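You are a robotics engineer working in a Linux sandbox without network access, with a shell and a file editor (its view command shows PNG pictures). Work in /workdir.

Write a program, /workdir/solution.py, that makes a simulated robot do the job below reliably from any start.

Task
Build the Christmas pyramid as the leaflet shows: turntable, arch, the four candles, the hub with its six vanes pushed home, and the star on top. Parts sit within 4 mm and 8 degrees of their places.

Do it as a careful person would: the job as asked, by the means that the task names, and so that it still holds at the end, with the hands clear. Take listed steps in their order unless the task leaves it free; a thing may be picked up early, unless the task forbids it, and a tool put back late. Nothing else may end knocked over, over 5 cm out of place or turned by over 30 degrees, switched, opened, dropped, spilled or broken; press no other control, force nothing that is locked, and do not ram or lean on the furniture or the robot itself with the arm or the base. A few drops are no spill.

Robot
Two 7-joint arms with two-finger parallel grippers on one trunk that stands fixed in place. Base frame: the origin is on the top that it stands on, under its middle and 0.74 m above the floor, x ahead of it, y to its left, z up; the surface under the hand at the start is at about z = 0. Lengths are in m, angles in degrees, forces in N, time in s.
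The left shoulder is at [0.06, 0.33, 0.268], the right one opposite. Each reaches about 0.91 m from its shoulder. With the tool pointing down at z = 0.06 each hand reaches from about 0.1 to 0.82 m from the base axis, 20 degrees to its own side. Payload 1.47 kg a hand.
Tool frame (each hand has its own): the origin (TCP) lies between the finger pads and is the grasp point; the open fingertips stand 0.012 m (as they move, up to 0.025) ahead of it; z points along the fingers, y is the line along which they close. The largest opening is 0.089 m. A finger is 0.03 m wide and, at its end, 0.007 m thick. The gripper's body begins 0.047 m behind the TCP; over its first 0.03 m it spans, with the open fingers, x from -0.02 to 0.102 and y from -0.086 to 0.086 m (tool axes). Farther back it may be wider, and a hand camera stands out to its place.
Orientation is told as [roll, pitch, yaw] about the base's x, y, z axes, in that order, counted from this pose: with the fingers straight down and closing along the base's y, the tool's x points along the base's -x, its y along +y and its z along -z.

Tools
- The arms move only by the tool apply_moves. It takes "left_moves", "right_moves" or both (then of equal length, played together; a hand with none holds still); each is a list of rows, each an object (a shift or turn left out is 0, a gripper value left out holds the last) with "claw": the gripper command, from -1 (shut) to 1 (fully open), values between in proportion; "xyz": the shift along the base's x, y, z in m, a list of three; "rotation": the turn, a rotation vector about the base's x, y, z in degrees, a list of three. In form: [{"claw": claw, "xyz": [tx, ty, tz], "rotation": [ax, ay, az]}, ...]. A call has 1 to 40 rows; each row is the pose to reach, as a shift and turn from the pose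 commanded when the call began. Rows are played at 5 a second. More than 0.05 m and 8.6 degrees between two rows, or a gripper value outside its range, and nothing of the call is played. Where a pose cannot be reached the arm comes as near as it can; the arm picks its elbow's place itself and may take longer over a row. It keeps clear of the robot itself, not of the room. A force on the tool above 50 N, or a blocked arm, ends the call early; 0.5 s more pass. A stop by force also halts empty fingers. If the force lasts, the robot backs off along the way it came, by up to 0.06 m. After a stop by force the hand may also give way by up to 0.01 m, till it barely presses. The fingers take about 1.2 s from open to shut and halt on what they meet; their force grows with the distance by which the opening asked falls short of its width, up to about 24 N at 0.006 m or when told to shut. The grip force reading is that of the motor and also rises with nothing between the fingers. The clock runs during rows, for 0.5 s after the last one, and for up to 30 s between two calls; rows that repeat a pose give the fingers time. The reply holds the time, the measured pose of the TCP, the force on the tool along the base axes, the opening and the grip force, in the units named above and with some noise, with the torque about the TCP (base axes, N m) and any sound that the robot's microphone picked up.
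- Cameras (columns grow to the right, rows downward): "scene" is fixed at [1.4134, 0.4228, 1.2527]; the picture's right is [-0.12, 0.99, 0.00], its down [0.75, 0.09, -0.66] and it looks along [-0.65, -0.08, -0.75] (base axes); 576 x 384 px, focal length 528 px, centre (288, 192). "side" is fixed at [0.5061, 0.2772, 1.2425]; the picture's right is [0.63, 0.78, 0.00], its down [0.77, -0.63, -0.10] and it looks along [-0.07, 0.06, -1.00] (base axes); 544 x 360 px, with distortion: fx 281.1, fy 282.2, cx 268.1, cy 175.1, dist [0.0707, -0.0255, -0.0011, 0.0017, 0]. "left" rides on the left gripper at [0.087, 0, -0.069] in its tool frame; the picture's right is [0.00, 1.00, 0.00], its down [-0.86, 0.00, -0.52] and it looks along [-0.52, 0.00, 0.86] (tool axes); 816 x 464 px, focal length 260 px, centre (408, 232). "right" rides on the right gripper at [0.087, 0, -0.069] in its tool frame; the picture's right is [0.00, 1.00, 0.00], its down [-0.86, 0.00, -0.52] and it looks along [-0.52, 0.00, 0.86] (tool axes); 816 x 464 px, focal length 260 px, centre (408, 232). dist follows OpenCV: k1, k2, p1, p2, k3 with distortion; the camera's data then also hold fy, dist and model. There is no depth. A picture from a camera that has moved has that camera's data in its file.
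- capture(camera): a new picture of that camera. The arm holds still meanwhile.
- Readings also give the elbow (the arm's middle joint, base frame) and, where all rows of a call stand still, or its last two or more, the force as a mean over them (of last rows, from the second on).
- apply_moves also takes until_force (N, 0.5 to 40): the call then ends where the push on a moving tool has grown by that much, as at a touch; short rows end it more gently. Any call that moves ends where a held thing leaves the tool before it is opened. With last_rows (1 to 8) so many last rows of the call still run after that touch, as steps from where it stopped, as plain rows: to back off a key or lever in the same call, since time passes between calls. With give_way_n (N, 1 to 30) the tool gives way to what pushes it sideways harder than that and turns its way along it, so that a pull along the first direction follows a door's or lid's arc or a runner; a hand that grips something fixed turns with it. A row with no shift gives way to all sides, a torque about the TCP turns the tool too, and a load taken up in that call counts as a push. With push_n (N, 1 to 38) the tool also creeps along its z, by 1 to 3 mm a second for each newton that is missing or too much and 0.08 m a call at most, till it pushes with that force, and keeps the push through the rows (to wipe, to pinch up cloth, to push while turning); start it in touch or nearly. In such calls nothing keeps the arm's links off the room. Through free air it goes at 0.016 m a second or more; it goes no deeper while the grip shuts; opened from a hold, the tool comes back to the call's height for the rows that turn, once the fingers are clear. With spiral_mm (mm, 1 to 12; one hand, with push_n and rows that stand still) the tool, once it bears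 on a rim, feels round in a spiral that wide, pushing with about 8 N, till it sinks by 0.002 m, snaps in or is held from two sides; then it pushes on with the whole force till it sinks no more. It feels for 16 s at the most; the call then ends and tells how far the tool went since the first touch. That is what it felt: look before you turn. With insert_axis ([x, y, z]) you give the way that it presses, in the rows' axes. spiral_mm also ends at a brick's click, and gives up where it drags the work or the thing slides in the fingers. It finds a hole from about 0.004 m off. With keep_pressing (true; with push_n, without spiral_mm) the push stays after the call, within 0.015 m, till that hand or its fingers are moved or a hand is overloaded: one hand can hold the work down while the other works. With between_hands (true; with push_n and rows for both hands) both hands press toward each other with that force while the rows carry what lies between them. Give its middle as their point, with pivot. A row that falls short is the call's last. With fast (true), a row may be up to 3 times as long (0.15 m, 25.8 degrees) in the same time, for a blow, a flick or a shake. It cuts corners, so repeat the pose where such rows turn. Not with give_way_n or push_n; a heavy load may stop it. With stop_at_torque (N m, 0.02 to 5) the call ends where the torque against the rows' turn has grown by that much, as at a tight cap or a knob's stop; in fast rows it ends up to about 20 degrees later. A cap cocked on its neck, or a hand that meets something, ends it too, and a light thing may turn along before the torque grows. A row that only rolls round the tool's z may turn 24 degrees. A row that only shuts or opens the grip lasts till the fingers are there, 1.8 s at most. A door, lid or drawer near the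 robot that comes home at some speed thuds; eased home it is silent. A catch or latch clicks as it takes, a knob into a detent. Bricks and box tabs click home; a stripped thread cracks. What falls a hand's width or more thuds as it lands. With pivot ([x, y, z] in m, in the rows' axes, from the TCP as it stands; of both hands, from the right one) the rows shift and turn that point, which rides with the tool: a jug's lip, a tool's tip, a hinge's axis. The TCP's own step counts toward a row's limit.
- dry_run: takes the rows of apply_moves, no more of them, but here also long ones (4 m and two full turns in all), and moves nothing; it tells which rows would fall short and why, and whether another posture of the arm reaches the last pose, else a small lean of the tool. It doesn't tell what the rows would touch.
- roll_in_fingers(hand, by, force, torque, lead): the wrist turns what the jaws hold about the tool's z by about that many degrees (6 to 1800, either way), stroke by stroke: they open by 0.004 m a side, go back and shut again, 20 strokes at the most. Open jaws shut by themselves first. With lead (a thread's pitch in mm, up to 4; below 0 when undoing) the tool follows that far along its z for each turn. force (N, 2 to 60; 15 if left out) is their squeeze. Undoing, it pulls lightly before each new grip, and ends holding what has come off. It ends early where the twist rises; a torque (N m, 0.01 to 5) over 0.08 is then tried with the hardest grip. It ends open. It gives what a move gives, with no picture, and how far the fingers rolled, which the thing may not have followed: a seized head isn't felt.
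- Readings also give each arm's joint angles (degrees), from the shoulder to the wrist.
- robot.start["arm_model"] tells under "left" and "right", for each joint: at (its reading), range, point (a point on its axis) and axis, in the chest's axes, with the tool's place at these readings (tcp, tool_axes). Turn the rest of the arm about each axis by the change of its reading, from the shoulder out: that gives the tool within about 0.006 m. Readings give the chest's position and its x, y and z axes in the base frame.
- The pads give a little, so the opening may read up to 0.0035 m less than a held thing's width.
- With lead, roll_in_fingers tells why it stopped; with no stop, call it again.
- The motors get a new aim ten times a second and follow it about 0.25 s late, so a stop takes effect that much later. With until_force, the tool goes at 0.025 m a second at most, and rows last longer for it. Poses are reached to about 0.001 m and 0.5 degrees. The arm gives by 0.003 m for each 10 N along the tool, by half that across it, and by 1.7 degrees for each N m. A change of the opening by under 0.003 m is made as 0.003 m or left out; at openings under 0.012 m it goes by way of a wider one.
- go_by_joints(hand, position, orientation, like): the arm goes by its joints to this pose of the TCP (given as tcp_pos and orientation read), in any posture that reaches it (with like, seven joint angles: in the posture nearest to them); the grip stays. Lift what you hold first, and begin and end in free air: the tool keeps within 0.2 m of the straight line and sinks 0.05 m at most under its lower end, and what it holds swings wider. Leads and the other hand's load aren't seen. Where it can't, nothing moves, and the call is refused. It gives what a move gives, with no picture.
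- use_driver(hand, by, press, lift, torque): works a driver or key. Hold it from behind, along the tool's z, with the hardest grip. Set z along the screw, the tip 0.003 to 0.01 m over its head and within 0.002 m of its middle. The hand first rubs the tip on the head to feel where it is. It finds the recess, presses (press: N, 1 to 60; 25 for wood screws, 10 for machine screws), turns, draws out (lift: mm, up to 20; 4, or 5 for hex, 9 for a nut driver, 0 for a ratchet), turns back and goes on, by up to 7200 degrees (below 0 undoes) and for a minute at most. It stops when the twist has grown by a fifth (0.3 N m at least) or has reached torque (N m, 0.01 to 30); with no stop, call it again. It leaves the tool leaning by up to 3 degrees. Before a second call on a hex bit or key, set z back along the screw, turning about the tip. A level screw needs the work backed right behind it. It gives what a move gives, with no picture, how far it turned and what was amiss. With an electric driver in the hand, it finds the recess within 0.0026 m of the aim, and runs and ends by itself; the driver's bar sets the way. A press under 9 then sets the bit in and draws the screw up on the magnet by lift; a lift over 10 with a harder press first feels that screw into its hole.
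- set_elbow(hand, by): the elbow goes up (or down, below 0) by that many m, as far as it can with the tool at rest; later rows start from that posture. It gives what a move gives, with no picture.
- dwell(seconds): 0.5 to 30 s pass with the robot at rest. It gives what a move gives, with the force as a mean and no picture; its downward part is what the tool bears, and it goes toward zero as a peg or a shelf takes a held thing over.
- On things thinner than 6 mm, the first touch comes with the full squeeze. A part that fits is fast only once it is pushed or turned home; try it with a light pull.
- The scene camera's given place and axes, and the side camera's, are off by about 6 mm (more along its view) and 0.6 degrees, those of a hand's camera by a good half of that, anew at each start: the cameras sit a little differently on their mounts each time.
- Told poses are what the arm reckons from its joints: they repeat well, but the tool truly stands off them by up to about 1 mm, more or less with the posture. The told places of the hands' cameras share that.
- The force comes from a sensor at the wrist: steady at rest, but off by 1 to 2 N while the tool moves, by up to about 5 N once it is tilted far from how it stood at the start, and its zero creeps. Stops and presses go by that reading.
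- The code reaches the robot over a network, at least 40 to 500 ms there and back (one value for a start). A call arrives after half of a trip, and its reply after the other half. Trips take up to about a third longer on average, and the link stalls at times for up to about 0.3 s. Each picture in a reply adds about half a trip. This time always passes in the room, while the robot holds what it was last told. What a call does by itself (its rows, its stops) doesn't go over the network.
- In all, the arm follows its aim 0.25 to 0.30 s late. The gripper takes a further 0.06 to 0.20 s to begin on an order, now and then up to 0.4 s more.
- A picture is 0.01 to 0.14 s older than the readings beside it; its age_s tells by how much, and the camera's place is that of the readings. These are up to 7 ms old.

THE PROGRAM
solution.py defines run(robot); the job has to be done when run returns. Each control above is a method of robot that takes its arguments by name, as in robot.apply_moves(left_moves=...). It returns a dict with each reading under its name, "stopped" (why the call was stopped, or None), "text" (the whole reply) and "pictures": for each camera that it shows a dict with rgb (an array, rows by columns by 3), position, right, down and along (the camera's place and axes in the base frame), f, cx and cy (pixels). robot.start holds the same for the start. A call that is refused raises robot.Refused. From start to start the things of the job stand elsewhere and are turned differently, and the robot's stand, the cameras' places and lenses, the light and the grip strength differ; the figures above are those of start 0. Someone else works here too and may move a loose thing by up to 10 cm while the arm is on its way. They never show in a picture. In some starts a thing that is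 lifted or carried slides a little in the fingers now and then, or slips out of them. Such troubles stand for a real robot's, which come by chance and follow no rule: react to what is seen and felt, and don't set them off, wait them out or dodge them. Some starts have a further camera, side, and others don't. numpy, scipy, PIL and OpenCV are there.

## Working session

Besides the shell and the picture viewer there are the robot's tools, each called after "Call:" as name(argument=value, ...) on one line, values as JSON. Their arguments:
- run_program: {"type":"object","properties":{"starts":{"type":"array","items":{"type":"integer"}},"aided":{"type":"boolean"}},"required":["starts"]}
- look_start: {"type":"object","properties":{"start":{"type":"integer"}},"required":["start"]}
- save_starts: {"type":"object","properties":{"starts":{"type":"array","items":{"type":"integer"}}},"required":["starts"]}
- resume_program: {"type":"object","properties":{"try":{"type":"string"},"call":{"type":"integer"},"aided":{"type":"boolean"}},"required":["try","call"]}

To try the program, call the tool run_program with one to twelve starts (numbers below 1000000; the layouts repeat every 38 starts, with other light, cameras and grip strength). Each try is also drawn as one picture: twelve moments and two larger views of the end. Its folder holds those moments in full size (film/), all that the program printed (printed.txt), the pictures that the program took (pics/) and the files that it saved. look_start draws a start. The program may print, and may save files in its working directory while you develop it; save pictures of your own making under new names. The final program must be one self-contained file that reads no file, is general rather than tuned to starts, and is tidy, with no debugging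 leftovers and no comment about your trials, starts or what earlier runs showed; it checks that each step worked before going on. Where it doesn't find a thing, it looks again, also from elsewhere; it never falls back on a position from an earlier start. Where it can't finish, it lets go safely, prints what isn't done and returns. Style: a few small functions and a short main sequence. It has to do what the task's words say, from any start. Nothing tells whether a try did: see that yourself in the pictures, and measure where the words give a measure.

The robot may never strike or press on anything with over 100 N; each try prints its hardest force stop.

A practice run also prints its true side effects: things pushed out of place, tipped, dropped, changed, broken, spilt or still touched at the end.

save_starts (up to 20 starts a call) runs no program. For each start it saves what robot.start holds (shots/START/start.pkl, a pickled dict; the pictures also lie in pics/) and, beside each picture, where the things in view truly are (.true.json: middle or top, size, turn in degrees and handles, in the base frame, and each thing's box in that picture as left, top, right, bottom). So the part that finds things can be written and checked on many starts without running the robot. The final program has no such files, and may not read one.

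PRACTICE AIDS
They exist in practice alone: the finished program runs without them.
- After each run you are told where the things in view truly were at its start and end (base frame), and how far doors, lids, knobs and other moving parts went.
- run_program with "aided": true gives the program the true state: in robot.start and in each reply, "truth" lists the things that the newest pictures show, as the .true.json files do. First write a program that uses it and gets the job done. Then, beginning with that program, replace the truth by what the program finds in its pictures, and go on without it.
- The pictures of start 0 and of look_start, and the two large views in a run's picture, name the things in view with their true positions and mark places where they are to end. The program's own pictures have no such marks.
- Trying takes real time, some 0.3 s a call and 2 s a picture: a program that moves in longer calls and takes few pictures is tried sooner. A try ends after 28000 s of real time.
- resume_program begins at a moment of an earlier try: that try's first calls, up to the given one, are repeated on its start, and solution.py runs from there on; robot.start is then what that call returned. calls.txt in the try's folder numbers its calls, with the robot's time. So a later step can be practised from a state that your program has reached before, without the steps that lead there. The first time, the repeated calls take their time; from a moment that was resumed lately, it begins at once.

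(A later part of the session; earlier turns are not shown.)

```bash
cd /workdir && cat src/5_*.py
```

```text
# ---------------------------------------------------------------- knowing where the things are

SURVEY = {"left": [(450, 400, -10), (480, 340, -100), (330, 250, -170), (470, 330, -260)],
          "right": [(400, 40, 100), (300, -80, 140), (320, -30, -160)]}
TALLEST, NOWHERE = 270, -9999
SEEN = 0.3

# How far a fit may shift and turn a thing on the table, in its seat or in the fingers, and a camera.
SLIDE, PLAY, SLIP = (2, 2, 0.7, 0.2, 0.2, 2), (0.4, 0.4, 0.4, 1.5, 1.5, 2), (1, 0.15, 0.7, 0.5, 2, 0.8)
OWN_CAMERA, OTHER_CAMERA = (0.1, 0.1, 0.1, 0.05, 0.05, 0.05), (2, 2, 2, 0.3, 0.3, 0.3)


def settle(frame, candidates, score):
    """Gives the frame the best of the candidate poses; the score may also refine them."""
    scored = []
    for frame.local in candidates:
        scored.append((score(), len(scored), frame.local))
    frame.local = max(scored)[2]
    return max(scored)[0]


def is_lost(thing):
    return thing.pose[2, 3] < NOWHERE / 2


def sits_home(part):
    return norm(part.local[:3, 3]) < 2.5 and tilt_of(part.local) < 6


class Cell:
    """The robot and the things around it. A thing's parent is its spot on the table, a socket or a grip."""

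    def __init__(self, robot):
        loose = {shape: Frame(parent=Frame(shift(z=NOWHERE)), shape=shape) for shape in LOOKS}
        self.homes, self.seats = (
            {shape: [Frame(place, loose[holder]) for place in places] for shape, (holder, places) in sockets.items()}
            for sockets in (HOMES, SEATS))
        housed = [Frame(parent=home, shape=shape) for shape, homes in self.homes.items() for home in homes]
        self.things, self.base = [Frame(shape=TRUNK), *loose.values(), *housed], loose[BASE]
        self.robot, self.attempts = robot, Counter()
        self.hands = self.left, self.right = Hand(self, "left", -35), Hand(self, "right", -10)

    def riders(self, frame):
        return [thing for thing in self.things if thing.rides_on(frame)]

    def carrier(self, part):
        return next((hand for hand in self.hands if hand.held is part), None)

    def open_to(self, part, sockets):
        """The socket that the part is halfway into, or else the empty ones."""
        return [s for s in sockets if part.rides_on(s)] or [s for s in sockets if not self.riders(s)]

    def to_do(self, shape):
        return [part for part in self.things if part.shape is shape and part.parent not in self.seats[shape]]

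    @property
    def loose(self):
        """The things that stand on the table by themselves."""
        return [thing for thing in self.things[1:] if len(thing.chain) == 2]

    @property
    def unknown_height(self):
        """While a thing is lost, it may stand anywhere up to this height."""
        return TALLEST * any(map(is_lost, self.things))

    def lose(self, thing):
        """Takes the thing out of the scene till it is found again, and notes only where to look first."""
        thing.parent, thing.local = Frame(shift(*thing.pose[:2, 3], NOWHERE)), np.eye(4)

    def distance(self, points, carrier=None):
        """Each point's distance from the table, the walls and all things but those that the carrier has."""
        gaps = np.minimum(points[:, 2], (points @ WALLS[:, :3].T + WALLS[:, 3]).min(1))
        for thing in self.things:
            if not thing.rides_on(carrier):
                local = apply(inv(thing.pose), points)
                near = norm(local - thing.shape.centre, axis=1) < thing.shape.radius + 90
                gaps[near] = np.minimum(gaps[near], thing.shape.distance(local[near]))
        return gaps

    def survey(self):
        """Looks over the table from above, calibrates the cameras and finds the things."""
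        views = []
        for hand in self.hands:
            own = [hand.look(), *self.views_from((hand, *place) for place in SURVEY[hand.name])]
            hand.calibrate(own)
            views += own
        self.table = table_outline(views)
        for thing in self.loose:
            self.search(thing, views, upright=True)

    def views_from(self, places):
        """Views from those of the places that can be reached high above all things."""
        for hand, x, y, yaw in places:
            with contextlib.suppress(NoWay):
                hand.other.park()
                hand.go(shift(x, y, TALLEST + 50) @ turn(z=yaw) @ DOWN, width=OPEN)
                hand.jaws(OPEN)
                yield hand.look()

    def views_around(self, thing):
        """Views of the thing's last known place from all sides, and then of the whole table."""
        site = thing.pose[:2, 3]
        hands = sorted((hand for hand in self.hands if not hand.held), key=lambda h: norm(h.linkage.points[0, :2] - site))
        near = [(hand, *(site - 60 * turn(z=yaw)[:2, 0]), yaw) for hand in hands for yaw in (0, 90, 180, 270)]
        far = [(hand, x, y, yaw + flip) for flip in (0, 180) for hand in hands for x, y, yaw in SURVEY[hand.name]]
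        return self.views_from(near + far)

    def standing(self, thing, views, scene):
        """Puts the thing, with all that it carries, where it may stand on the table."""
        group, shape, spot = self.riders(thing), thing.shape, Frame()
        step, period = np.clip(shape.radius / 30, 2, 6), LOOKS[shape][0]
        match = lambda: scan(views, group, self.things, spot, (2 * step, 2 * step, 0, 0, 0, period / 24), 0.75 * step)
        for thing.local in [shift(z=height) for height in ((0, 12) if shape in KINDS else (0,))]:
            thing.parent = spot = Frame()
            if places := guesses(views, scene, self.table, shape, thing.local):
                settle(spot, places, match)
                scan(views, group, self.things, spot, (shape.radius / 2, 0, 0, 0, 0, 0))
                fit(views, group, self.things, {spot: (3, 3, 0.3, 0.01, 0.01, 3)})
                turned = [spot.local @ turn(z=yaw) for yaw in range(0, 360, period)]
                settle(spot, turned, lambda: support(views, group, self.things))
                yield

    def lying(self, part, views, scene):
        """Puts the part in each place where it may have fallen: in a socket, or lying anywhere."""
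        group, kind = self.riders(part), KINDS[part.shape]
        spins = [shift(z=kind.depth / 2) @ turn(z=spin) for spin in range(0, 360, kind.seat_turn)]
        spans = 0, 0, kind.depth / 2, 0, 0, kind.seat_turn % 180 / 2
        for part.parent in self.open_to(part, self.homes.get(part.shape, []) + self.seats[part.shape]):
            settle(part, spins, lambda: scan(views, group, self.things, part, spans))
            fit(views, group, self.things, {part: PLAY})
            if not sits_home(part):
                part.attach(Frame(parent=part.parent))
            yield
        for guess in fallen_guesses(views, scene, self.table, part.shape):
            part.parent = spot = Frame(shift(*apply(guess, [part.shape.centre])[0, :2]))
            part.local = inv(spot.pose) @ guess
            flat = any(np.allclose(guess[2, :3], rest[2, :3]) for rest in FALLS[part.shape].rests)
            scan(views, group, self.things, spot, (3, 3, 0, 0, 0, 5))
            fit(views, group, self.things, {spot: (3, 3, 0.1, 0.01, 0.01, 3) if flat else (3, 3, 3, 4, 4, 4)})
            part.attach(Frame(shift(*spot.local[:2, 3])))
            yield

    def find(self, thing, views, upright):
        """Places a lost thing where the views show it best. Tells if they do."""
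        scene, found = [other for other in self.things if not is_lost(other)], [(0, 0, thing.parent, thing.local)]
        placings = self.standing(thing, views, scene) if thing.shape in LOOKS else ()
        if thing.shape in FALLS and not upright:
            views = [unexplained(view, scene) for view in views]
            placings = itertools.chain(placings, self.lying(thing, views, scene))
        for _ in placings:
            scores = evidence(views, self.riders(thing), self.things)
            print('      maybe', apply(thing.pose, [thing.shape.centre])[0], round(tilt_of(thing.pose)), len(scores), round(scores.mean(), 2)) if not upright and scores.mean() > .15 else 0  # DEV
            found.append((scores.sum() - SEEN * max(len(scores), 40), len(found), thing.parent, thing.local))
        merit, _, thing.parent, thing.local = max(found)
        print('find', NAMES[thing.shape], thing.pose[:3, 3], round(yaw_of(thing.pose), 1), round(merit), len(views))  # DEV
        if not upright: report(self, views, [thing])  # DEV
        return merit > 0

    def search(self, thing, views=(), upright=False):
        """Finds a lost thing in the views, or in more of them from elsewhere. Returns the views."""
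        views, more = list(views), self.views_around(thing)
        while not (views and self.find(thing, views, upright)):
            if not (fresh := list(itertools.islice(more, 4))):
                raise Hopeless(f"the {NAMES[thing.shape]} is not to be seen")
            views += fresh
        return views

    def watch(self, hand, goal):
        """Brings the other hand's camera to the side of the held part, clear of its way to the goal."""
        foot, other = hand.held.pose[:3, 3], hand.other
        beside = [hand.posture, hand.linkage.inverse(goal, hand.posture)[0][0]]
        options = []
        for heading, dip in itertools.product(yaw_of(hand.tool.pose @ turn(z=90)) + np.arange(0, 360, 30), (20, 40)):
            tool = looking(foot, 290, heading, dip)
            eye = (tool @ CAMERA)[:3, 3]
            hidden = any(thing.hides(eye, foot[None]) for thing in self.things if thing is not hand.held)
            cost, posture = other.plan([tool], beside=beside)
            askew = abs(unit(foot - eye) @ np.cross(hand.tool.pose[:3, 1], UP))
            options.append((cost + 150 * hidden + 150 * askew + dip, len(options), posture))
        for cost, _, posture in sorted(options)[:3]:
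            print('   watch', round(min(cost, 9999)), _)  # DEV
            with contextlib.suppress(NoWay):
                return np.isinf(cost) or other.travel(posture)

    def track(self, views, things, freedom, searches):
        """Fits the things to the views; each of the searches, {frame: spans}, is kept if it fits better."""
        fit(views, things, self.things, freedom)
        for frame, spans in searches.items():
            moved = [thing for thing in things if thing.rides_on(frame)]
            before, kept = evidence(views, moved, self.things).sum(), [each.local for each in freedom]
            scan(views, moved, self.things, frame, spans)
            fit(views, things, self.things, freedom)
            if evidence(views, moved, self.things).sum() < 1.08 * before + 4:
                for each, local in zip(freedom, kept):
                    each.local = local

    def check(self, hands, thing, also=(), freedom=(), searches=()):
        """Looks at a thing and at what it stands on, and corrects their poses. Returns the views."""
        views = [hand.look() for hand in hands]
        *carried, root = thing.stack
        spot, on_table = root.parent, root in self.loose
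        if on_table:
            spot.local = shift(*spot.local[:2, 3]) @ turn(z=yaw_of(spot.local))
        freedom = {spot: SLIDE if on_table else OTHER_CAMERA[:3] + PLAY[3:], **dict.fromkeys(carried, PLAY),
                   **dict(zip((view.camera for view in views), (OWN_CAMERA, OTHER_CAMERA))), **dict(freedom)}
        things = list(dict.fromkeys([*thing.stack, *self.riders(thing), *also]))
        self.track(views, things, freedom, {spot: (6, 6, 0, 0, 0, 4), **dict(searches)})
        report(self, views, [*thing.stack, *also])  # DEV
        for each in (root, thing):
            if support(views, [each], self.things) < SEEN:
                raise Missing(each)
        return views

    def glance(self, views, things):
        """Notices if one of the things, though in plain view, is not there."""
        for thing in things:
            if len(evidence(views, [thing], self.things)) > 80:
                kept = thing.local
                scan(views, [thing], self.things, thing, (4, 4, 0, 0, 0, 0))
                shown, thing.local = support(views, [thing], self.things), kept
                print('      glance', NAMES[thing.shape], round(shown, 2)) if shown < .4 else 0  # DEV
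                if shown < SEEN / 2:
                    raise Missing(thing)
```

```bash
cd /workdir && cat src/6_*.py
```

```text
# ---------------------------------------------------------------- handling the parts

PITCHES = range(0, 121, 10)
NUDGES = [(0, 0), (0, 0), (0.9, 0), (-0.9, 0), (0, 0.9), (0, -0.9), (1.8, 0), (-1.8, 0), (0, 1.8), (0, -1.8)]

# pad: where the fingers hold, in the tool's frame; tool: the tool in the part's frame;
# shallow: from 0, with the middle of the pads, to 1, with their very tips.
Grasp = namedtuple("Grasp", "grip pad tool shallow")


def grasp_of(grip, yaw, pitch=0, shallow=0, corner=0):
    pad = shift(12 * shallow * corner, 0, 10 + shallow * (tip_ahead(grip.width) - 11.2))
    return Grasp(grip, pad, shift(*grip.at) @ turn(z=yaw) @ turn(y=pitch) @ DOWN @ inv(pad), shallow)


def free_grasps(cell, part, grip, pitch):
    """From each side, the deepest grasp that keeps the gripper clear of what lies round the part."""
    balls = gripper_balls(grip.opening)
    for yaw, leaning in itertools.product(grip.yaws, {pitch, -pitch}):
        for shallow, corner in [(0, 0), *itertools.product((0.4, 0.7, 0.85, 1), (0, -1, 1))]:
            grasp = grasp_of(grip, yaw, leaning, shallow, corner)
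            if (cell.distance(apply(level(part.pose) @ grasp.tool, balls[:, :3]), part) > balls[:, 3] + 0.5).all():
                yield grasp
                break


def raised(place, height):
    """The pose of a part at that place once it is drawn so far out of its socket, or off the table."""
    return level(place.pose) @ shift(z=height) if place.holder else shift(z=height) @ level(place.pose)


def pick_run(part, grasp):
    return [raised(part, height) @ grasp.tool for height in (60, 30, 3 * grasp.shallow)]


def place_run(place, kind, tool):
    return raised(place, kind.depth + 25) @ tool, place.pose @ tool, place.pose @ tool @ shift(z=-45)


def seatings(seats, kind):
    return [Frame(turn(z=spin), seat) for seat in seats for spin in range(0, 360, kind.seat_turn)]


def choose(cell, part, kind, seats, hands):
    """The hand and the grasp that serve best to take the part and to bring it to one of the seats."""
    options, known = [(np.inf,)], {}

    def cost(hand, grip, run):
        key = hand, grip, (np.round(run[1], 2) + 0).tobytes()
        if key not in known:
            beside = None if hand.other.anchored else hand.other.parked
            known[key] = hand.plan(run, width=grip.opening, beside=beside)[0]
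        return known[key]

    tiers = [(pitch + 45 * spare, grip, pitch) for spare, grip in enumerate(kind.grips) for pitch in PITCHES]
    for awkward, grip, pitch in sorted(tiers, key=lambda tier: tier[0]):
        for hand, grasp in itertools.product(hands, free_grasps(cell, part, grip, pitch)):
            attempt = part, hand, grasp.tool.tobytes()
            total = awkward + 150 * grasp.shallow + 8 * abs(grasp.pad[0, 3]) + 30 * cell.attempts[attempt] ** 2
            if (total := total + cost(hand, grip, pick_run(part, grasp))) < min(options)[0]:
                total += min(cost(hand, grip, place_run(place, kind, grasp.tool)) for place in seatings(seats, kind))
                options.append((total, len(options), attempt, hand, grasp))
        if min(options)[0] < 150:
            break
    if np.isinf(min(options)[0]):
        raise Trouble(f"no grasp suits the {NAMES[part.shape]}")
    _, _, attempt, hand, grasp = min(options)
    print('choose', NAMES[part.shape].replace(' ', ''), hand.name, round(min(options)[0]), 'pitch', round(tilt_of(grasp.tool @ DOWN)), 'grip', kind.grips.index(grasp.grip), 'pad', grasp.pad[[0, 2], 3], len(known))  # DEV
    cell.attempts[attempt] += 1
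    return hand, grasp


def take(hand, part, kind, grasp):
    """Shuts the fingers on the part, which from then on rides with the tool."""
    hand.jaws(0)
    if abs(hand.width - grasp.grip.width) > 2.5 + 2 * grasp.shallow:
        hand.jaws(grasp.grip.opening)
        raise Trouble(f"the fingers missed the {NAMES[part.shape]}")
    hand.held, hand.kind, hand.opening = part, kind, grasp.grip.opening
    hand.origin, hand.grip.local = Frame(part.local, part.parent), grasp.pad
    part.attach(hand.grip)


def let_go(hand, onto, retreat=45):
    part, hand.held, hand.anchored = hand.held, None, False
    part.attach(onto)
    hand.jaws(hand.opening)
    hand.move(hand.tool.pose @ shift(z=-retreat))


def pick(cell, hand, part, kind, grasp):
    """Approaches the part by sight, grips it and lifts it."""
    holder, tool = part.holder, lambda height: raised(part, height) @ grasp.tool
    play, lean = ({part: (0.1, 0.1, 0.1, 2, 1, 0)}, {part: (0, 0, 0, 6, 4, 0)}) if holder else ({}, {})
    hand.other.park()
    hand.jaws(grasp.grip.opening)
    hand.go(*pick_run(part, grasp))
    cell.glance(cell.check([hand], part, freedom=play, searches=lean), cell.loose)
    hand.move(tool(25))
    cell.check([hand], part, freedom=play, searches=lean)
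    hand.move(tool(-3 * grasp.shallow), step=2.5 - 1.5 * grasp.shallow, force=5 - 2 * grasp.shallow)
    if norm((tool(0) - hand.tool.pose)[:3, 3]) > 3 + 2 * grasp.shallow:
        hand.move(tool(40))
        raise Trouble(f"the hand did not get to the {NAMES[part.shape]}")
    unloaded = hand.load
    take(hand, part, kind, grasp)
    askew = part.local @ grasp.tool @ grasp.pad
    part.local = pose(askew[:3, 3] * (1, 0, 1), turn_of(askew) * (0, 1, 0)) @ inv(grasp.tool @ grasp.pad)
    if hand.move(raised(hand.origin, kind.depth + 25), force=10) or holder and hand.load > unloaded + 1:
        raise Trouble(f"the {NAMES[part.shape]} sticks where it is")


def approach(cell, hand, seats):
    """Carries the held part to above the handiest seat, turned in the handiest way. Returns that seat."""
    tool = inv(hand.held.pose) @ hand.tool.pose
    hand.other.park()
    best = min(seatings(seats, hand.kind),
               key=lambda place: hand.plan(place_run(place, hand.kind, tool), width=hand.opening)[0])
    seat, run = best.parent, place_run(best, hand.kind, tool)
    seat.local = seat.local @ best.local
    hand.go(*run, width=hand.opening)
    if not hand.other.anchored:
        cell.watch(hand, run[1])
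    return seat


def insert(cell, hand, seat):
    """Lines the held part up with its seat by sight and feels it in."""
    part, kind = hand.held, hand.kind
    offset = lambda: (inv(seat.pose) @ part.pose)[:3, 3]
    hover = kind.depth + 5
    for nudge in NUDGES:
        for _ in range(3):
            cell.check([hand, hand.other], seat.holder, [part], {hand.grip: SLIP}, {hand.grip: (8, 0, 18, 0, 12, 0)})
            off = norm(offset() - (0, 0, hover))
            print('   off', offset(), turn_of(inv(seat.pose) @ part.pose), 'slip', hand.grip.local[:3, 3], turn_of(hand.grip.local))  # DEV
            hand.move(seat.pose @ shift(*nudge, hover))
            if off < 3:
                break
        for force in (kind.push, 1.7 * kind.push):
            hand.move(seat.pose @ shift(*nudge, -force / 2), step=1, force=force)
            print('   height', offset())  # DEV
            if not 2.2 < offset()[2] < kind.depth - 0.5:
                break
        hover = min(offset()[2], kind.depth) + 5
        if offset()[2] < 4 or hand.move(seat.pose @ shift(*nudge, hover), step=3):
            return
    raise Trouble(f"the {NAMES[part.shape]} does not go in")


def release(cell, hand, seat):
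    """Lets go of the part, backs away and looks whether it sits in its seat."""
    part = hand.held
    let_go(hand, seat)
    part.local = np.eye(4)
    cell.check([hand, hand.other], part, freedom={part: (0.4, 0.4, 3, 1.5, 1.5, 2)}, searches={part: (0, 0, 20, 0, 0, 0)})
    print('   seated', part.local[:3, 3], turn_of(part.local))  # DEV
    if not sits_home(part):
        raise Missing(part)


def put_back(hand):
    """Sets the held part down where it was taken from."""
    if not hand.anchored:
        hand.other.park()
        hand.go(raised(hand.origin, hand.kind.depth + 25) @ inv(hand.held.pose) @ hand.tool.pose, width=hand.opening)
        hand.move(raised(hand.origin, -2), step=2, force=4)
    let_go(hand, hand.origin.parent)


def install(cell, part, kind, seats, hands):
    """Brings the part into one of the seats."""
    print('=====', NAMES[part.shape])  # DEV
    cell.attempts[part] += 1
    seats = cell.open_to(part, seats)
    if not (hand := cell.carrier(part)):
        hand, grasp = choose(cell, part, kind, seats, hands)
        pick(cell, hand, part, kind, grasp)
    seat = approach(cell, hand, seats)
    insert(cell, hand, seat)
    release(cell, hand, seat)


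# ---------------------------------------------------------------- the vanes

HUB_GRASP = grasp_of(KINDS[HUB].grips[0], 0)
ASIDE = 150  # the hand on the hub is turned so far from the slot, which leaves its camera beside it


def facing(slot):
    return np.degrees(np.arctan2(slot.pose[1, 2], slot.pose[0, 2]))


def hub_hold(hub, bearing):
    """The tool pose that holds the hub by its top edge, for a slot at that bearing."""
    return shift(*hub.pose[:3, 3]) @ turn(z=bearing + ASIDE) @ shift(z=43) @ DOWN


def choose_bearing(cell, slot):
    """The side from which the left hand gets at the slot best while the right one holds the hub."""
    hub, kind, (grip,) = slot.holder, KINDS[VANE], KINDS[VANE].grips
    kept, costs = hub.local, {}
    for bearing in range(-15, 91, 5):
        hub.local = hub.local @ turn(z=bearing - facing(slot))
        holds = [hub_hold(hub, bearing - stroke) for stroke in (0, 30, 60)]
        holding, posture = cell.right.plan(holds, width=HUB_GRASP.grip.opening, beside=cell.left.parked)
        costs[bearing] = holding + min(
            cell.left.plan(place_run(slot, kind, grasp_of(grip, yaw, pitch).tool), width=grip.opening, beside=posture)[0]
            + 4 * abs(pitch) for yaw in grip.yaws for pitch in (0, 20, -20))
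    hub.local = kept
    print({b: round(min(c, 9999)) for b, c in costs.items() if b % 15 == 0})  # DEV
    return min(costs, key=costs.get)


def turn_hub(cell, slot, bearing):
    """The right hand takes a new hold of the hub and turns it by up to one slot toward the bearing."""
    hand, hub = cell.right, slot.holder
    lead = 60 * max(0, (lag(slot, bearing) - 10) // 60)
    hold = lambda: hub_hold(hub, facing(slot) + lead)
    if hand.anchored:
        let_go(hand, hand.origin.parent, retreat=22)
        hand.move(shift(z=22) @ hold())
    else:
        hand.jaws(HUB_GRASP.grip.opening)
        hand.go(shift(z=30) @ hold(), hold(), hub_hold(hub, bearing))
    cell.check([hand], hub, freedom={hub: (2, 2, 1, 1.5, 1.5, 3)}, searches={hub: (4, 4, 0, 0, 0, 30)})
    hand.move(shift(z=12) @ hold())
    hand.move(hold(), step=1.5, force=4)
    take(hand, hub, KINDS[HUB], HUB_GRASP)
    hand.anchored = True
    hand.move(level(hub.pose) @ turn(z=bearing - facing(slot) - lead))


def lag(slot, bearing):
    """How far the hub has yet to turn for the slot to face the bearing."""
    return (bearing + 10 - facing(slot)) % 360 - 10


def offer_slot(cell, slots):
    """The right hand turns one of the slots to the left hand, and keeps hold of the hub."""
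    hand = cell.right
    cell.left.park()
    bearing = yaw_of(hand.tool.pose @ DOWN) - ASIDE if hand.anchored else choose_bearing(cell, slots[0])
    slot = min(slots, key=lambda slot: lag(slot, bearing))
    for _ in SLOTS:
        turn_hub(cell, slot, bearing)
        if lag(slot, bearing) < 10:
            return slot
    raise Trouble("the hub does not turn")


def free_hub(cell):
    if cell.right.anchored:
        put_back(cell.right)


def fit_vane(cell, vane):
    """Pushes the vane into the hub; one that has fallen is first stood up in the rack."""
    hand = cell.carrier(vane)
    if vane in cell.loose or hand and hand.kind is FALLEN_VANE:
        free_hub(cell)
        install(cell, vane, FALLEN_VANE, cell.homes[VANE], cell.hands)
    else:
        slot = offer_slot(cell, cell.open_to(vane, cell.seats[VANE]))
        install(cell, vane, KINDS[VANE], [slot], [cell.left])


# ---------------------------------------------------------------- the job

MISHAPS = 16  # so many are made good before the robot gives up


def build(cell):
    """Takes those steps of the leaflet that are still to be taken, and looks the pyramid over."""
    for shape, seats in cell.seats.items():
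        while parts := cell.to_do(shape):
            part = min(parts, key=lambda part: (not cell.carrier(part), cell.attempts[part] // 2))
            if shape is VANE:
                fit_vane(cell, part)
            else:
                install(cell, part, KINDS[shape], seats, cell.hands)
        free_hub(cell)
    cell.glance(list(itertools.islice(cell.views_around(cell.base), 3)), cell.riders(cell.base))


def recover(cell):
    """Finds what has been lost. If nothing has, what a hand could not get on with is put back."""
    lost = any(map(is_lost, cell.things))
    for hand in cell.hands:
        if hand.anchored or hand.held and not lost:
            put_back(hand)
    for thing in filter(is_lost, cell.things):
        cell.glance(cell.search(thing), cell.loose)


def persevere(cell):
    for _ in range(MISHAPS):
        try:
            recover(cell)
            return build(cell)
        except Trouble as trouble:
            print(f"Trying again, as {trouble}.")
            if isinstance(trouble, Missing):
                cell.lose(trouble.thing)
    raise Hopeless("too many things went wrong")


def give_up(cell, reason):
    """Sets down what the hands hold, where it came from or else right below, and tells what is left."""
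    for hand in cell.hands:
        with contextlib.suppress(Trouble):
            if hand.held:
                put_back(hand)
        with contextlib.suppress(Trouble):
            if hand.held:
                hand.move(shift(z=-hand.tool.pose[2, 3]) @ hand.held.pose, step=8, force=3)
                let_go(hand, Frame())
    left = ", ".join(NAMES[part.shape] for shape in SEATS for part in cell.to_do(shape))
    print(f"Not done, as {reason}. Not in place: {left or 'nothing that was seen'}.")


def run(robot):
    cell = Cell(robot)
    try:
        cell.survey()
        persevere(cell)
        print("The pyramid is built.")
    except (Hopeless, robot.Refused) as reason:
        give_up(cell, reason)
    for hand in cell.hands:
        with contextlib.suppress(Trouble):
            hand.park()
```

```bash
cd /workdir && cat dev/tail.py && cat dev/mk.sh && cat dev/sum.sh && cat dev/ed.py && cat dev/fits.py && ls runs | tail -8
```

```text
# ======== development tail: records every call; can replay the first calls of an earlier try
import re, pickle, time, sys, contextlib, traceback, os
class Recorder:
    def __init__(s, robot, replay=None, upto=0):
        s.robot, s.Refused, s.log, s.t0 = robot, getattr(robot, 'Refused', Exception), [], time.time()
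        s.file = open('calls.pkl', 'wb') if robot is not None else None
        s.old = []
        if replay:
            with open(replay, 'rb') as f:
                try:
                    while True: s.old.append(pickle.load(f))
                except EOFError: pass
        s.start = s.old.pop(0) if replay else robot.start
        s.upto, s.n, s.truth = upto, 0, s.start.get('truth', [])
        s.save(s.start)
    def save(s, x):
        if s.file: pickle.dump(x, s.file); s.file.flush()
    def __getattr__(s, name):
        def call(**kw):
            t = time.time()
            if s.n < s.upto:
                was, okw, rep = s.old.pop(0)
                if was != name: raise SystemExit(f'replay differs at {s.n}: {was} / {name}')
            elif s.robot is None: raise SystemExit('end of replay')
            else:
                try: rep = getattr(s.robot, name)(**kw)
                except s.Refused as e: rep = str(e)
            s.save((name, kw, rep))
            if isinstance(rep, str):
                print('   REFUSED', name, rep); raise s.Refused(rep)
            s.n += 1; s.truth = rep.get('truth', s.truth)
            h = kw.get('hand') or kw.get('camera') or ('left' if 'left_moves' in kw else 'right')
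            head = f'   [{s.n} {time.time() - s.t0:.0f}s/{time.time() - t:.1f}] {name[:7]} {h}'
            if name == 'capture': print(head)
            else:
                extra = [l for l in rep['text'].split('\n') if not l.startswith(('left_', 'right_', 'time_s', 'chest', 'left joints', 'right joints'))]
                print(head, f"t={rep['time_s']}", (np.array(rep[h + '_tcp_pos']) * 1000).round(1), rep[h + '_orientation'], 'F', rep[h + '_force'], 'w', round(rep[h + '_width'] * 1000, 1),
                      np.round(rep[h + '_joint angles']).astype(int) if name[0] == 'g' else '', re.sub('(hardest press|force stops|stops so far)[^|]*', '', ' | '.join(extra))[:160])
            return rep
        return call
def report(cell, views, things):
    out = []
    for t in things:
        near = [np.array(x['centre']) * 1000 for x in cell.robot.truth if x['name'].endswith(NAMES[t.shape])]
        c = apply(t.pose, [t.shape.centre])[0]
        e = min((c - n for n in near), key=norm).round(1) if near else ''
        out.append(f"{NAMES[t.shape]} {support(views, [t], cell.things):.2f} {t.pose[:3, 3].round(1)} y{yaw_of(t.pose):.1f} t{tilt_of(t.pose):.1f} e{e}")
    print('   see', ' | '.join(out))
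    if os.environ.get('DRAW', '1') == '1':
        ims = []
        for v in views:
            im = cv2.resize(np.asarray(v.picture['rgb']), None, fx=2, fy=2, interpolation=cv2.INTER_CUBIC)
            for _, t, p, n in outlines([v], things, cell.things):
                for q in (v.project(apply(t.pose, p)) + .5) * 2 - .5:
                    cv2.circle(im, (int(q[0] * 16), int(q[1] * 16)), 8, (0, 255, 255), -1, cv2.LINE_AA, 4)
            ims.append(im)
        cv2.imwrite(f'fit_{cell.robot.n:03d}.jpg', np.vstack(ims)[..., ::-1], [cv2.IMWRITE_JPEG_QUALITY, 85])
DROP = {}
ONLY = ()
plain_approach, dropped = approach, []
def approach(cell, hand, seats):
    part = hand.held; name = NAMES[part.shape]
    if sum(p.shape is part.shape for p in dropped) < DROP.get(name, 0) and part not in dropped:
        dropped.append(part)
        rng = np.random.default_rng(int(abs(cell.robot.start['pictures']['left']['rgb'].sum())) + len(dropped))
        def travel(goal):
            del hand.travel
            stops = [hand.posture, *hand.route(goal, [])]
            ends = np.cumsum([np.abs(b - a).max() for a, b in zip(stops, stops[1:])]); at = rng.uniform(.1, .7) * ends[-1]
            i = np.searchsorted(ends, at); share = (ends[i] - at) / np.abs(stops[i + 1] - stops[i]).max()
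            for p in [*stops[1:i + 1], share * stops[i] + (1 - share) * stops[i + 1]]: hand.travel(p)
            print('DROP', name, part.pose[:3, 3])
            for claw in (2 * (hand.width + 14) / OPEN - 1, -1): cell.robot.apply_moves(**{hand.name + '_moves': [{'claw': claw}]})
            hand.travel(goal)
        hand.travel = travel
    return plain_approach(cell, hand, seats)
if ONLY:
    MISHAPS = 40
    def build(cell):
        for shape, seats in cell.seats.items():
            if NAMES[shape] in ONLY:
                if shape is VANE and 'hub' not in ONLY:
                    for vane in cell.to_do(VANE)[:DROP['vane']]:
                        while vane not in dropped or vane in cell.loose and cell.attempts[vane] < 5:
                            if vane in dropped: install(cell, vane, FALLEN_VANE, cell.homes[VANE], cell.hands)
                            else:
                                pick(cell, cell.left, vane, KINDS[VANE], choose(cell, vane, KINDS[VANE], [seat := Frame(inv(cell.base.pose) @ shift(*cell.base.pose[:2, 3], 198) @ turn(z=55) @ SLOTS[0], cell.base)], [cell.left])[1])
                                approach(cell, cell.left, [seat])
                    continue
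                while parts := [p for p in cell.to_do(shape) if cell.attempts[p] < 6]:
                    part = min(parts, key=lambda part: (not cell.carrier(part), cell.attempts[part] // 2))
                    fit_vane(cell, part) if shape is VANE else install(cell, part, KINDS[shape], seats, cell.hands)
                free_hub(cell)
np.set_printoptions(precision=2, suppress=True, linewidth=200)
REPLAY = (None, 0)
plain_run = run
def run(robot):
    with open('log.txt', 'w', buffering=1) as f, contextlib.redirect_stdout(f):
        try: plain_run(Recorder(robot, *REPLAY))
        except Exception: traceback.print_exc(file=f)
#!/bin/bash
# [DROP=dict] [ONLY=tuple] mk.sh [run calls]: development build, optionally fast-forwarding through the first calls of a recorded try
cd /workdir
cat src/[1-6]*.py dev/tail.py > solution.py
cat src/[1-6]*.py > tmp/lib.py
if [ -n "$1" ]; then sed -i "s#^REPLAY = .*#REPLAY = ('/workdir/runs/$1/calls.pkl', $2)#" solution.py; fi
if [ -n "$DROP" ]; then sed -i "s#^DROP = .*#DROP = $DROP#" solution.py; fi
if [ -n "$ONLY" ]; then sed -i "s#^ONLY = .*#ONLY = $ONLY#" solution.py; fi
python -m py_compile solution.py
#!/bin/bash
# sum.sh NNN: short account of each try of that run
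cd /workdir
for d in runs/$1_*; do
OMP_NUM_THREADS=1 python dev/ev.py $(basename $d) | cut -c1-150 | grep -v "${2:-XXX}" | head -12
grep -E "^(=====|Trying|Not done|The pyr|DROP|   height|   REF|[A-Za-z<>_.]*(Error|Trouble))" $d/log.txt | sed -E 's/^   height \[ *[^ ]+ +[^ ]+ +([^ ]+) *\]/\1/; s/^===== (..).*/|\1/; s/^   REFUSED.*/REF/; s/^Trying again, as the /!/; s/ is not where it was/ gone/; s/([0-9])\.([0-9])[0-9]/\1.\2/g' | tr '\n' ' ' | cut -c1-1100; echo
grep 'leant' $d/log.txt | cut -c1-200 | head -3
done
def sub(f,a,b):
    f='/workdir/src/'+{1:'1_geometry',2:'2_things',3:'3_sight',4:'4_motion',5:'5_cell',6:'6_job'}[f]+'.py'
    s=open(f).read(); assert s.count(a)==1,(f,a,s.count(a)); open(f,'w').write(s.replace(a,b))
# fits.py run scale x0,y0,x1,y1 cols n...: crops (in camera pixels) of the saved overlays
import sys,cv2,numpy as np
run,sc,b,cols=sys.argv[1],float(sys.argv[2]),[2*int(x) for x in sys.argv[3].split(',')],int(sys.argv[4]); ims=[]
for n in sys.argv[5:]:
    full=cv2.imread(f'/workdir/runs/{run}/fit_{int(n):03d}.jpg')
    for k in range(0,len(full),928):
        im=cv2.resize(full[k:k+928][b[1]:b[3],b[0]:b[2]],None,fx=sc/2,fy=sc/2,interpolation=cv2.INTER_AREA if sc<2 else cv2.INTER_CUBIC); cv2.putText(im,n,(4,14),0,.5,(0,255,255),1); ims.append(im)
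while len(ims)%cols: ims.append(ims[0]*0)
cv2.imwrite('/workdir/tmp/a.png',np.vstack([np.hstack(ims[i:i+cols]) for i in range(0,len(ims),cols)]))
026_start229
026_start230
026_start231
027_start24
027_start69
028_start232
028_start24
028_start69
```

```bash
cd /workdir && for d in runs/02[3-8]_*; do grep -h "^   see" $d/log.txt; done | python -c "
import sys,re,collections,numpy as np
v=collections.defaultdict(list)
for l in sys.stdin:
    for p in l[7:].split(' | '):
        m=re.match(r'([a-z ]+) (-?[0-9.]+) ',p)
        if m: v[m[1]].append(float(m[2]))
for k,x in v.items(): print(k,len(x),np.sort(x)[:8],np.percentile(x,[5,50]))
"; DROP="{'vane':3}" ONLY="('vane',)" dev/mk.sh
```

```text
turntable 368 [0.07 0.61 0.61 0.62 0.62 0.63 0.63 0.63] [0.6435 0.71  ]
base 662 [0.55 0.56 0.57 0.57 0.58 0.58 0.59 0.59] [0.61 0.69]
arch 114 [0.59 0.59 0.61 0.61 0.61 0.62 0.63 0.63] [0.6265 0.77  ]
parts board 48 [0.75 0.78 0.79 0.8  0.8  0.8  0.8  0.81] [0.7935 0.825 ]
candle 451 [0.55 0.56 0.57 0.57 0.58 0.58 0.58 0.59] [0.63 0.79]
candle block 176 [0.64 0.64 0.64 0.65 0.66 0.67 0.67 0.67] [0.67 0.75]
hub 722 [0.04 0.08 0.36 0.37 0.37 0.37 0.37 0.37] [0.61 0.71]
vane 685 [0.28 0.37 0.43 0.47 0.49 0.49 0.5  0.51] [0.57 0.81]
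vane rack 263 [0.44 0.57 0.58 0.58 0.58 0.58 0.59 0.59] [0.61 0.69]
star 95 [0.31 0.32 0.37 0.39 0.39 0.4  0.4  0.41] [0.397 0.58 ]grep: runs/023_start137/log.txt: No such file or directory
grep: runs/023_start200/log.txt: No such file or directory
grep: runs/023_start201/log.txt: No such file or directory
grep: runs/023_start202/log.txt: No such file or directory
grep: runs/023_start203/log.txt: No such file or directory
grep: runs/023_start204/log.txt: No such file or directory
grep: runs/023_start205/log.txt: No such file or directory
grep: runs/023_start206/log.txt: No such file or directory
grep: runs/023_start207/log.txt: No such file or directory
grep: runs/023_start208/log.txt: No such file or directory
grep: runs/023_start209/log.txt: No such file or directory
grep: runs/023_start210/log.txt: No such file or directory
```

Call:
run_program(starts=[233,234,235], aided=true)

```text
start 233: the program ran to its end; ended at 369 s after 140 calls; force stops 0; side effects: none; picture: runs/029_start233/film.png
truly, at the start (base frame, m): pyramid turntable middle [0.216, -0.133, 0.098], turned 81.0 degrees; pyramid arch middle [0.082, 0.164, 0.094], turned 65.0 degrees; pyramid hub middle [0.381, -0.014, 0.019], turned 63.0 degrees; pyramid star middle [0.285, 0.033, 0.026], turned 132.0 degrees; pyramid vane middle [0.592, 0.268, 0.055], turned -40.0 degrees; pyramid vane middle [0.631, 0.314, 0.055], turned -40.0 degrees; pyramid vane middle [0.669, 0.36, 0.055], turned -40.0 degrees; pyramid vane middle [0.554, 0.3, 0.055], turned -40.0 degrees; pyramid vane middle [0.592, 0.346, 0.055], turned -40.0 degrees; pyramid vane middle [0.631, 0.392, 0.055], turned -40.0 degrees; pyramid candle middle [0.489, 0.36, 0.049], turned 52.0 degrees; pyramid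 candle middle [0.515, 0.393, 0.049], turned 52.0 degrees; pyramid candle middle [0.541, 0.426, 0.049], turned 52.0 degrees; pyramid candle middle [0.567, 0.459, 0.049], turned 52.0 degrees; pyramid base middle [0.4, 0.237, 0.019], turned 45.0 degrees; candle block middle [0.528, 0.41, 0.012], turned 52.0 degrees
truly, at the end (base frame, m): pyramid turntable middle [0.216, -0.133, 0.098], turned 81.0 degrees; pyramid arch middle [0.082, 0.164, 0.094], turned 65.0 degrees; pyramid hub middle [0.381, -0.014, 0.019], turned 63.0 degrees; pyramid star middle [0.285, 0.033, 0.026], turned 132.0 degrees; pyramid vane middle [0.593, 0.268, 0.055], turned -40.0 degrees; pyramid vane middle [0.631, 0.314, 0.055], turned -40.0 degrees; pyramid vane middle [0.67, 0.36, 0.055], turned -40.0 degrees; pyramid vane middle [0.555, 0.299, 0.055], turned -40.0 degrees; pyramid vane middle [0.438, 0.361, 0.007], turned -44.0 degrees; pyramid vane middle [0.337, 0.501, 0.002], turned 46.0 degrees; pyramid candle middle [0.489, 0.36, 0.049], turned 52.0 degrees; pyramid candle middle [0.515, 0.393, 0.049], turned 52.0 degrees; pyramid candle middle [0.541, 0.426, 0.049], turned 52.0 degrees; pyramid candle middle [0.567, 0.459, 0.049], turned 52.0 degrees; leaflet middle [0.562, 0.689, 0.133], turned 39.0 degrees; candle block middle [0.528, 0.41, 0.012], turned 52.0 degrees

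start 234: the program ran to its end; ended at 285 s after 79 calls; force stops 0; side effects: none; picture: runs/029_start234/film.png
truly, at the start (base frame, m): pyramid turntable middle [0.197, -0.017, 0.11], turned -39.0 degrees; pyramid arch middle [0.134, 0.094, 0.094], turned 66.0 degrees; pyramid hub middle [0.382, 0.027, 0.019], turned 12.0 degrees; pyramid star middle [0.49, 0.062, 0.026], turned -135.0 degrees; pyramid vane middle [0.585, 0.283, 0.055], turned -64.0 degrees; pyramid vane middle [0.639, 0.31, 0.055], turned -64.0 degrees; pyramid vane middle [0.693, 0.337, 0.055], turned -64.0 degrees; pyramid vane middle [0.563, 0.328, 0.055], turned -64.0 degrees; pyramid vane middle [0.617, 0.355, 0.055], turned -64.0 degrees; pyramid vane middle [0.671, 0.381, 0.055], turned -64.0 degrees; pyramid candle middle [0.514, 0.405, 0.049], turned 44.0 degrees; pyramid candle middle [0.545, 0.434, 0.049], turned 44.0 degrees; pyramid candle middle [0.575, 0.463, 0.049], turned 44.0 degrees; pyramid candle middle [0.605, 0.492, 0.049], turned 44.0 degrees; leaflet middle [0.555, 0.654, 0.133], turned 44.0 degrees; candle block middle [0.56, 0.448, 0.012], turned 44.0 degrees
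truly, at the end (base frame, m): pyramid turntable middle [0.197, -0.017, 0.11], turned -39.0 degrees; pyramid arch middle [0.134, 0.094, 0.094], turned 66.0 degrees; pyramid hub middle [0.382, 0.027, 0.019], turned 12.0 degrees; pyramid star middle [0.49, 0.062, 0.026], turned -135.0 degrees; pyramid vane middle [0.44, 0.458, 0.043], turned 51.0 degrees; pyramid vane middle [0.639, 0.31, 0.055], turned -64.0 degrees; pyramid vane middle [0.693, 0.337, 0.055], turned -64.0 degrees; pyramid vane middle [0.563, 0.328, 0.055], turned -64.0 degrees; pyramid vane middle [0.617, 0.355, 0.055], turned -64.0 degrees; pyramid vane middle [0.671, 0.381, 0.055], turned -64.0 degrees; pyramid candle middle [0.514, 0.405, 0.049], turned 44.0 degrees; pyramid candle middle [0.545, 0.434, 0.049], turned 44.0 degrees; pyramid candle middle [0.575, 0.463, 0.049], turned 44.0 degrees; pyramid candle middle [0.605, 0.492, 0.049], turned 44.0 degrees; leaflet middle [0.555, 0.654, 0.133], turned 44.0 degrees

start 235: the program ran to its end; ended at 353 s after 119 calls; force stops 0; side effects: none; picture: runs/029_start235/film.png
truly, at the start (base frame, m): pyramid turntable middle [0.149, -0.025, 0.098], turned 176.0 degrees; pyramid arch middle [0.104, 0.104, 0.094], turned 77.0 degrees; pyramid hub middle [0.324, -0.009, 0.019], turned 52.0 degrees; pyramid star middle [0.447, 0.016, 0.026], turned -165.0 degrees; pyramid vane middle [0.686, 0.26, 0.055], turned -31.0 degrees; pyramid vane middle [0.717, 0.312, 0.055], turned -31.0 degrees; pyramid vane middle [0.748, 0.363, 0.055], turned -31.0 degrees; pyramid vane middle [0.643, 0.286, 0.055], turned -31.0 degrees; pyramid vane middle [0.674, 0.337, 0.055], turned -31.0 degrees; pyramid vane middle [0.705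, 0.389, 0.055], turned -31.0 degrees; pyramid candle middle [0.512, 0.407, 0.049], turned 21.0 degrees; pyramid candle middle [0.552, 0.422, 0.049], turned 21.0 degrees; pyramid candle middle [0.591, 0.437, 0.049], turned 21.0 degrees; pyramid candle middle [0.63, 0.452, 0.049], turned 21.0 degrees; leaflet middle [0.461, 0.684, 0.133], turned 49.0 degrees; candle block middle [0.571, 0.43, 0.012], turned 21.0 degrees
truly, at the end (base frame, m): pyramid turntable middle [0.149, -0.025, 0.098], turned 176.0 degrees; pyramid arch middle [0.104, 0.104, 0.094], turned 77.0 degrees; pyramid hub middle [0.324, -0.009, 0.019], turned 52.0 degrees; pyramid star middle [0.447, 0.016, 0.026], turned -165.0 degrees; pyramid vane middle [0.686, 0.26, 0.055], turned -31.0 degrees; pyramid vane middle [0.717, 0.312, 0.055], turned -31.0 degrees; pyramid vane middle [0.748, 0.363, 0.055], turned -31.0 degrees; pyramid vane middle [0.382, 0.222, 0.022], turned 132.0 degrees; pyramid vane middle [0.525, 0.362, 0.002], turned -168.0 degrees; pyramid vane middle [0.49, 0.489, 0.002], turned 103.0 degrees; pyramid candle middle [0.512, 0.407, 0.049], turned 21.0 degrees; pyramid candle middle [0.552, 0.422, 0.049], turned 21.0 degrees; pyramid candle middle [0.591, 0.437, 0.049], turned 21.0 degrees; pyramid candle middle [0.63, 0.452, 0.049], turned 21.0 degrees; leaflet middle [0.461, 0.684, 0.133], turned 49.0 degrees
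```

```bash
cd /workdir; for s in 233 234 235; do echo "#### $s"; grep -vE "^   \[|^   see|^      maybe" runs/029_start$s/log.txt | cut -c1-170 | tail -n +9; done
```

```text
#### 233
choose vane left 117 pitch 0 grip 0 pad [ 0. 10.] 4
DROP vane [362.61 410.47 300.74]
Trying again, as the vane is not where it was.
   REFUSED go_by_joints it found no way there; nothing moved
find vane [308.14 470.93   1.46] 135.8 130 4
===== vane
Trying again, as no grasp suits the vane.
===== vane
Trying again, as no grasp suits the vane.
===== vane
Trying again, as no grasp suits the vane.
===== vane
Trying again, as no grasp suits the vane.
===== vane
Trying again, as no grasp suits the vane.
choose vane left 99 pitch 0 grip 0 pad [ 0. 10.] 4
DROP vane [371.71 375.09 284.03]
Trying again, as the vane is not where it was.
   REFUSED go_by_joints it found no way there; nothing moved
find vane [420.6  398.13   0.09] 37.3 115 4
===== vane
Trying again, as no grasp suits the vane.
===== vane
Trying again, as no grasp suits the vane.
===== vane
Trying again, as no grasp suits the vane.
===== vane
Trying again, as no grasp suits the vane.
===== vane
Trying again, as no grasp suits the vane.
choose vane left 98 pitch 0 grip 0 pad [ 0. 10.] 4
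DROP vane [422.95 303.67 196.09]
Trying again, as the vane is not where it was.
find vane [441.86 326.16  21.34] -45.0 109 4
      glance vane 0.37
===== vane
choose vane left 625 pitch 60 grip 1 pad [12.   22.35] 56
   watch 101 13
   off [ 1.38  2.12 36.43] [-2.26 -0.02 -1.07] slip [12.69  0.   22.75] [-0.33  0.45 -0.1 ]
   off [-0.14 -2.38 17.46] [ 1.   -0.1   0.91] slip [12.71 -0.01 22.62] [-0.38  0.39 -0.08]
   height [-0.3  -0.3  -1.53]
   seated [ 0.1  -0.16  3.36] [ 3.69 -0.19 -0.93]
Trying again, as the vane is not where it was.
find vane [  552.59   299.66 -9999.  ] 0.0 0 4
find vane [408.87 391.45   1.98] 45.5 80 8
===== vane
Trying again, as no grasp suits the vane.
===== vane
Trying again, as no grasp suits the vane.
===== vane
Trying again, as no grasp suits the vane.
===== vane
Trying again, as no grasp suits the vane.
The pyramid is built.
#### 234
choose vane left 118 pitch 0 grip 0 pad [ 0. 10.] 4
DROP vane [376.48 340.22 269.12]
Trying again, as the vane is not where it was.
find vane [  436.63   291.93 -9999.  ] 0.0 0 4
find vane [  436.63   291.93 -9999.  ] 0.0 0 8
find vane [  436.63   291.93 -9999.  ] 0.0 0 12
find vane [  436.63   291.93 -9999.  ] 0.0 0 16
find vane [  436.63   291.93 -9999.  ] 0.0 0 18
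Not done, as the vane is not to be seen. Not in place: turntable, arch, candle, candle, candle, candle, hub, vane, vane, vane, vane, vane, vane, star.
#### 235
choose vane left 117 pitch 0 grip 0 pad [ 0. 10.] 4
DROP vane [496.36 432.82 268.56]
Trying again, as the vane is not where it was.
   REFUSED go_by_joints it found no way there; nothing moved
find vane [498.46 447.22   1.47] -166.6 176 4
===== vane
Trying again, as no grasp suits the vane.
===== vane
Trying again, as no grasp suits the vane.
===== vane
Trying again, as no grasp suits the vane.
===== vane
Trying again, as no grasp suits the vane.
===== vane
Trying again, as no grasp suits the vane.
choose vane left 99 pitch 0 grip 0 pad [ 0. 10.] 4
DROP vane [439.81 336.88 198.25]
Trying again, as the vane is not where it was.
   REFUSED go_by_joints it found no way there; nothing moved
find vane [566.33 371.81   1.45] -77.2 179 4
===== vane
Trying again, as no grasp suits the vane.
===== vane
Trying again, as no grasp suits the vane.
===== vane
Trying again, as no grasp suits the vane.
===== vane
Trying again, as no grasp suits the vane.
===== vane
Trying again, as no grasp suits the vane.
choose vane left 98 pitch 0 grip 0 pad [ 0. 10.] 4
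DROP vane [437.46 327.96 198.87]
Trying again, as the vane is not where it was.
   REFUSED go_by_joints it found no way there; nothing moved
find vane [417.   207.96  44.45] -125.0 144 4
===== vane
choose vane left 549 pitch 60 grip 1 pad [10.2 20.5] 134
Trying again, as the fingers missed the vane.
===== vane
choose vane left 538 pitch 70 grip 1 pad [ 8.4  18.65] 170
      glance vane 0.34
Trying again, as the vane is not where it was.
find vane [410.79 189.91  20.35] -137.5 181 4
===== vane
Trying again, as no grasp suits the vane.
===== vane
Trying again, as no grasp suits the vane.
===== vane
Trying again, as no grasp suits the vane.
The pyramid is built.
```

```bash
cd /workdir && ls runs/029_start234 | head -30; grep -nE "maybe|see" runs/029_start234/log.txt | cut -c1-170 | tail -30; cat tmp/s1.py; cat dev/rec.py
```

```text
calls.pkl
calls.txt
film
film.png
fit_024.jpg
fit_026.jpg
fit_046.jpg
fit_055.jpg
fit_065.jpg
fit_074.jpg
fit_078.jpg
log.txt
pics
printed.txt
solution.py
83:      maybe [362.85 213.11  21.81] 90 682 0.19
84:      maybe [414.2  267.62  20.17] 90 671 0.18
85:      maybe [361.87 215.57  20.16] 90 713 0.2
86:      maybe [415.24 263.53  20.15] 90 622 0.2
87:      maybe [426.56 261.32  35.14] 106 739 0.17
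89:   see vane 0.00 [  436.6   291.9 -9999. ] y0.0 t0.0 e[   -3.4  -166.1 -9999. ]
100:      maybe [360.98 216.22  20.17] 90 1073 0.2
101:      maybe [361.14 215.93  20.17] 90 1074 0.19
102:      maybe [365.95 221.28  30.18] 78 1123 0.16
103:      maybe [375.84 253.48  20.16] 90 1050 0.16
104:      maybe [345.89 225.94  20.15] 90 1067 0.15
105:      maybe [362.95 216.46  29.5 ] 99 1080 0.19
106:      maybe [378.29 264.13  20.15] 90 1065 0.16
107:      maybe [366.54 210.03  30.97] 97 1051 0.16
109:   see vane 0.00 [  436.6   291.9 -9999. ] y0.0 t0.0 e[   -3.4  -166.1 -9999. ]
119:      maybe [360.88 216.78  20.17] 90 1360 0.19
120:      maybe [360.96 217.2   20.17] 90 1360 0.19
121:      maybe [366.05 221.    31.17] 79 1401 0.16
122:      maybe [429.69 203.72  20.13] 90 1333 0.15
123:      maybe [362.74 216.3   30.31] 100 1359 0.19
124:      maybe [429.24 203.23  20.13] 90 1334 0.15
125:      maybe [377.15 255.21  20.16] 90 1340 0.16
126:      maybe [376.85 254.68  20.16] 90 1339 0.15
128:   see vane 0.00 [  436.6   291.9 -9999. ] y0.0 t0.0 e[   -3.4  -166.1 -9999. ]
133:      maybe [361.02 217.66  20.17] 90 1499 0.19
134:      maybe [361.14 217.53  20.17] 90 1503 0.19
135:      maybe [361.39 217.73  20.17] 90 1505 0.19
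136:      maybe [343.15 224.6   20.13] 90 1460 0.15
138:   see vane 0.00 [  436.6   291.9 -9999. ] y0.0 t0.0 e[   -3.4  -166.1 -9999. ]
139:Not done, as the vane is not to be seen. Not in place: turntable, arch, candle, candle, candle, candle, hub, vane, vane, vane, vane, vane, vane, star.
import sys; sys.path.insert(0,'/workdir/dev')
from fake import *
def setup(k):
    r=Fake(k); cell=Cell(r)
    with contextlib.redirect_stdout(io.StringIO()): cell.survey()
    for shape,seats in cell.seats.items():
        if shape is not STAR:
            for p,s in zip(cell.to_do(shape),seats): p.parent,p.local=s,np.eye(4)
    for h in cell.hands: h.park()
    return cell
def why(hand,T,width,beside):
    P,ok=hand.linkage.inverse(T,[hand.posture,*hand.linkage.seeds(T)])
    if not ok.any(): return 'unreach'
    P=P[ok]; g=hand.gaps(P,width=width,beside=beside); i=g.min(1).argmax(); b=g[i].argmin()
    c,rad=hand.balls(P[i],width); pt=c[0,SHOULDER+b]
    d={NAMES.get(t.shape,'trunk'):t.shape.distance(apply(inv(t.pose),[pt]))[0]-rad[SHOULDER+b] for t in hand.cell.things}
    n=min(d,key=d.get)
    return f'gap {g[i].min():.0f} ball {b+SHOULDER} {n} {d[n]:.0f} q {P[i].round()} strain {hand.linkage.strain(P[i:i+1])[0]:.0f}'
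if __name__=='__main__':
  for k in (31,24):
    cell=setup(k); star=cell.to_do(STAR)[0]; kind=KINDS[STAR]
    for gi,grip in enumerate(kind.grips):
        for pitch in (0,20,40,60):
            for g in free_grasps(cell,star,grip,pitch):
                for hand in cell.hands:
                    print(k,gi,pitch,'z',(star.pose@g.tool)[:3,2].round(1),'x',(star.pose@g.tool)[:2,0].round(1),g.shallow,hand.name,why(hand,star.pose@g.tool,grip.opening,hand.other.parked),round(min(9999,hand.plan(pick_run(star,kind,g),width=grip.opening,beside=hand.other.parked)[0])))
import pickle, numpy as np
def load(run):
    out=[]
    with open(f'/workdir/runs/{run}/calls.pkl','rb') as f:
        try:
            while True: out.append(pickle.load(f))
        except EOFError: pass
    return out[0], out[1:]
def pics(run):
    start,calls=load(run)
    return [(h,start['pictures'][h]) for h in('left','right')]+[(kw['camera'],rep['pictures'][kw['camera']]) for n,kw,rep in calls if n=='capture']
def truths(run):
    start,calls=load(run); T={}
    for rep in [start]+[c[2] for c in calls if not isinstance(c[2],str)]:
        for t in rep.get('truth',[]): T.setdefault(t['name'],{})[str(t['centre'])]=t
    return {k:list(v.values()) for k,v in T.items()}
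```

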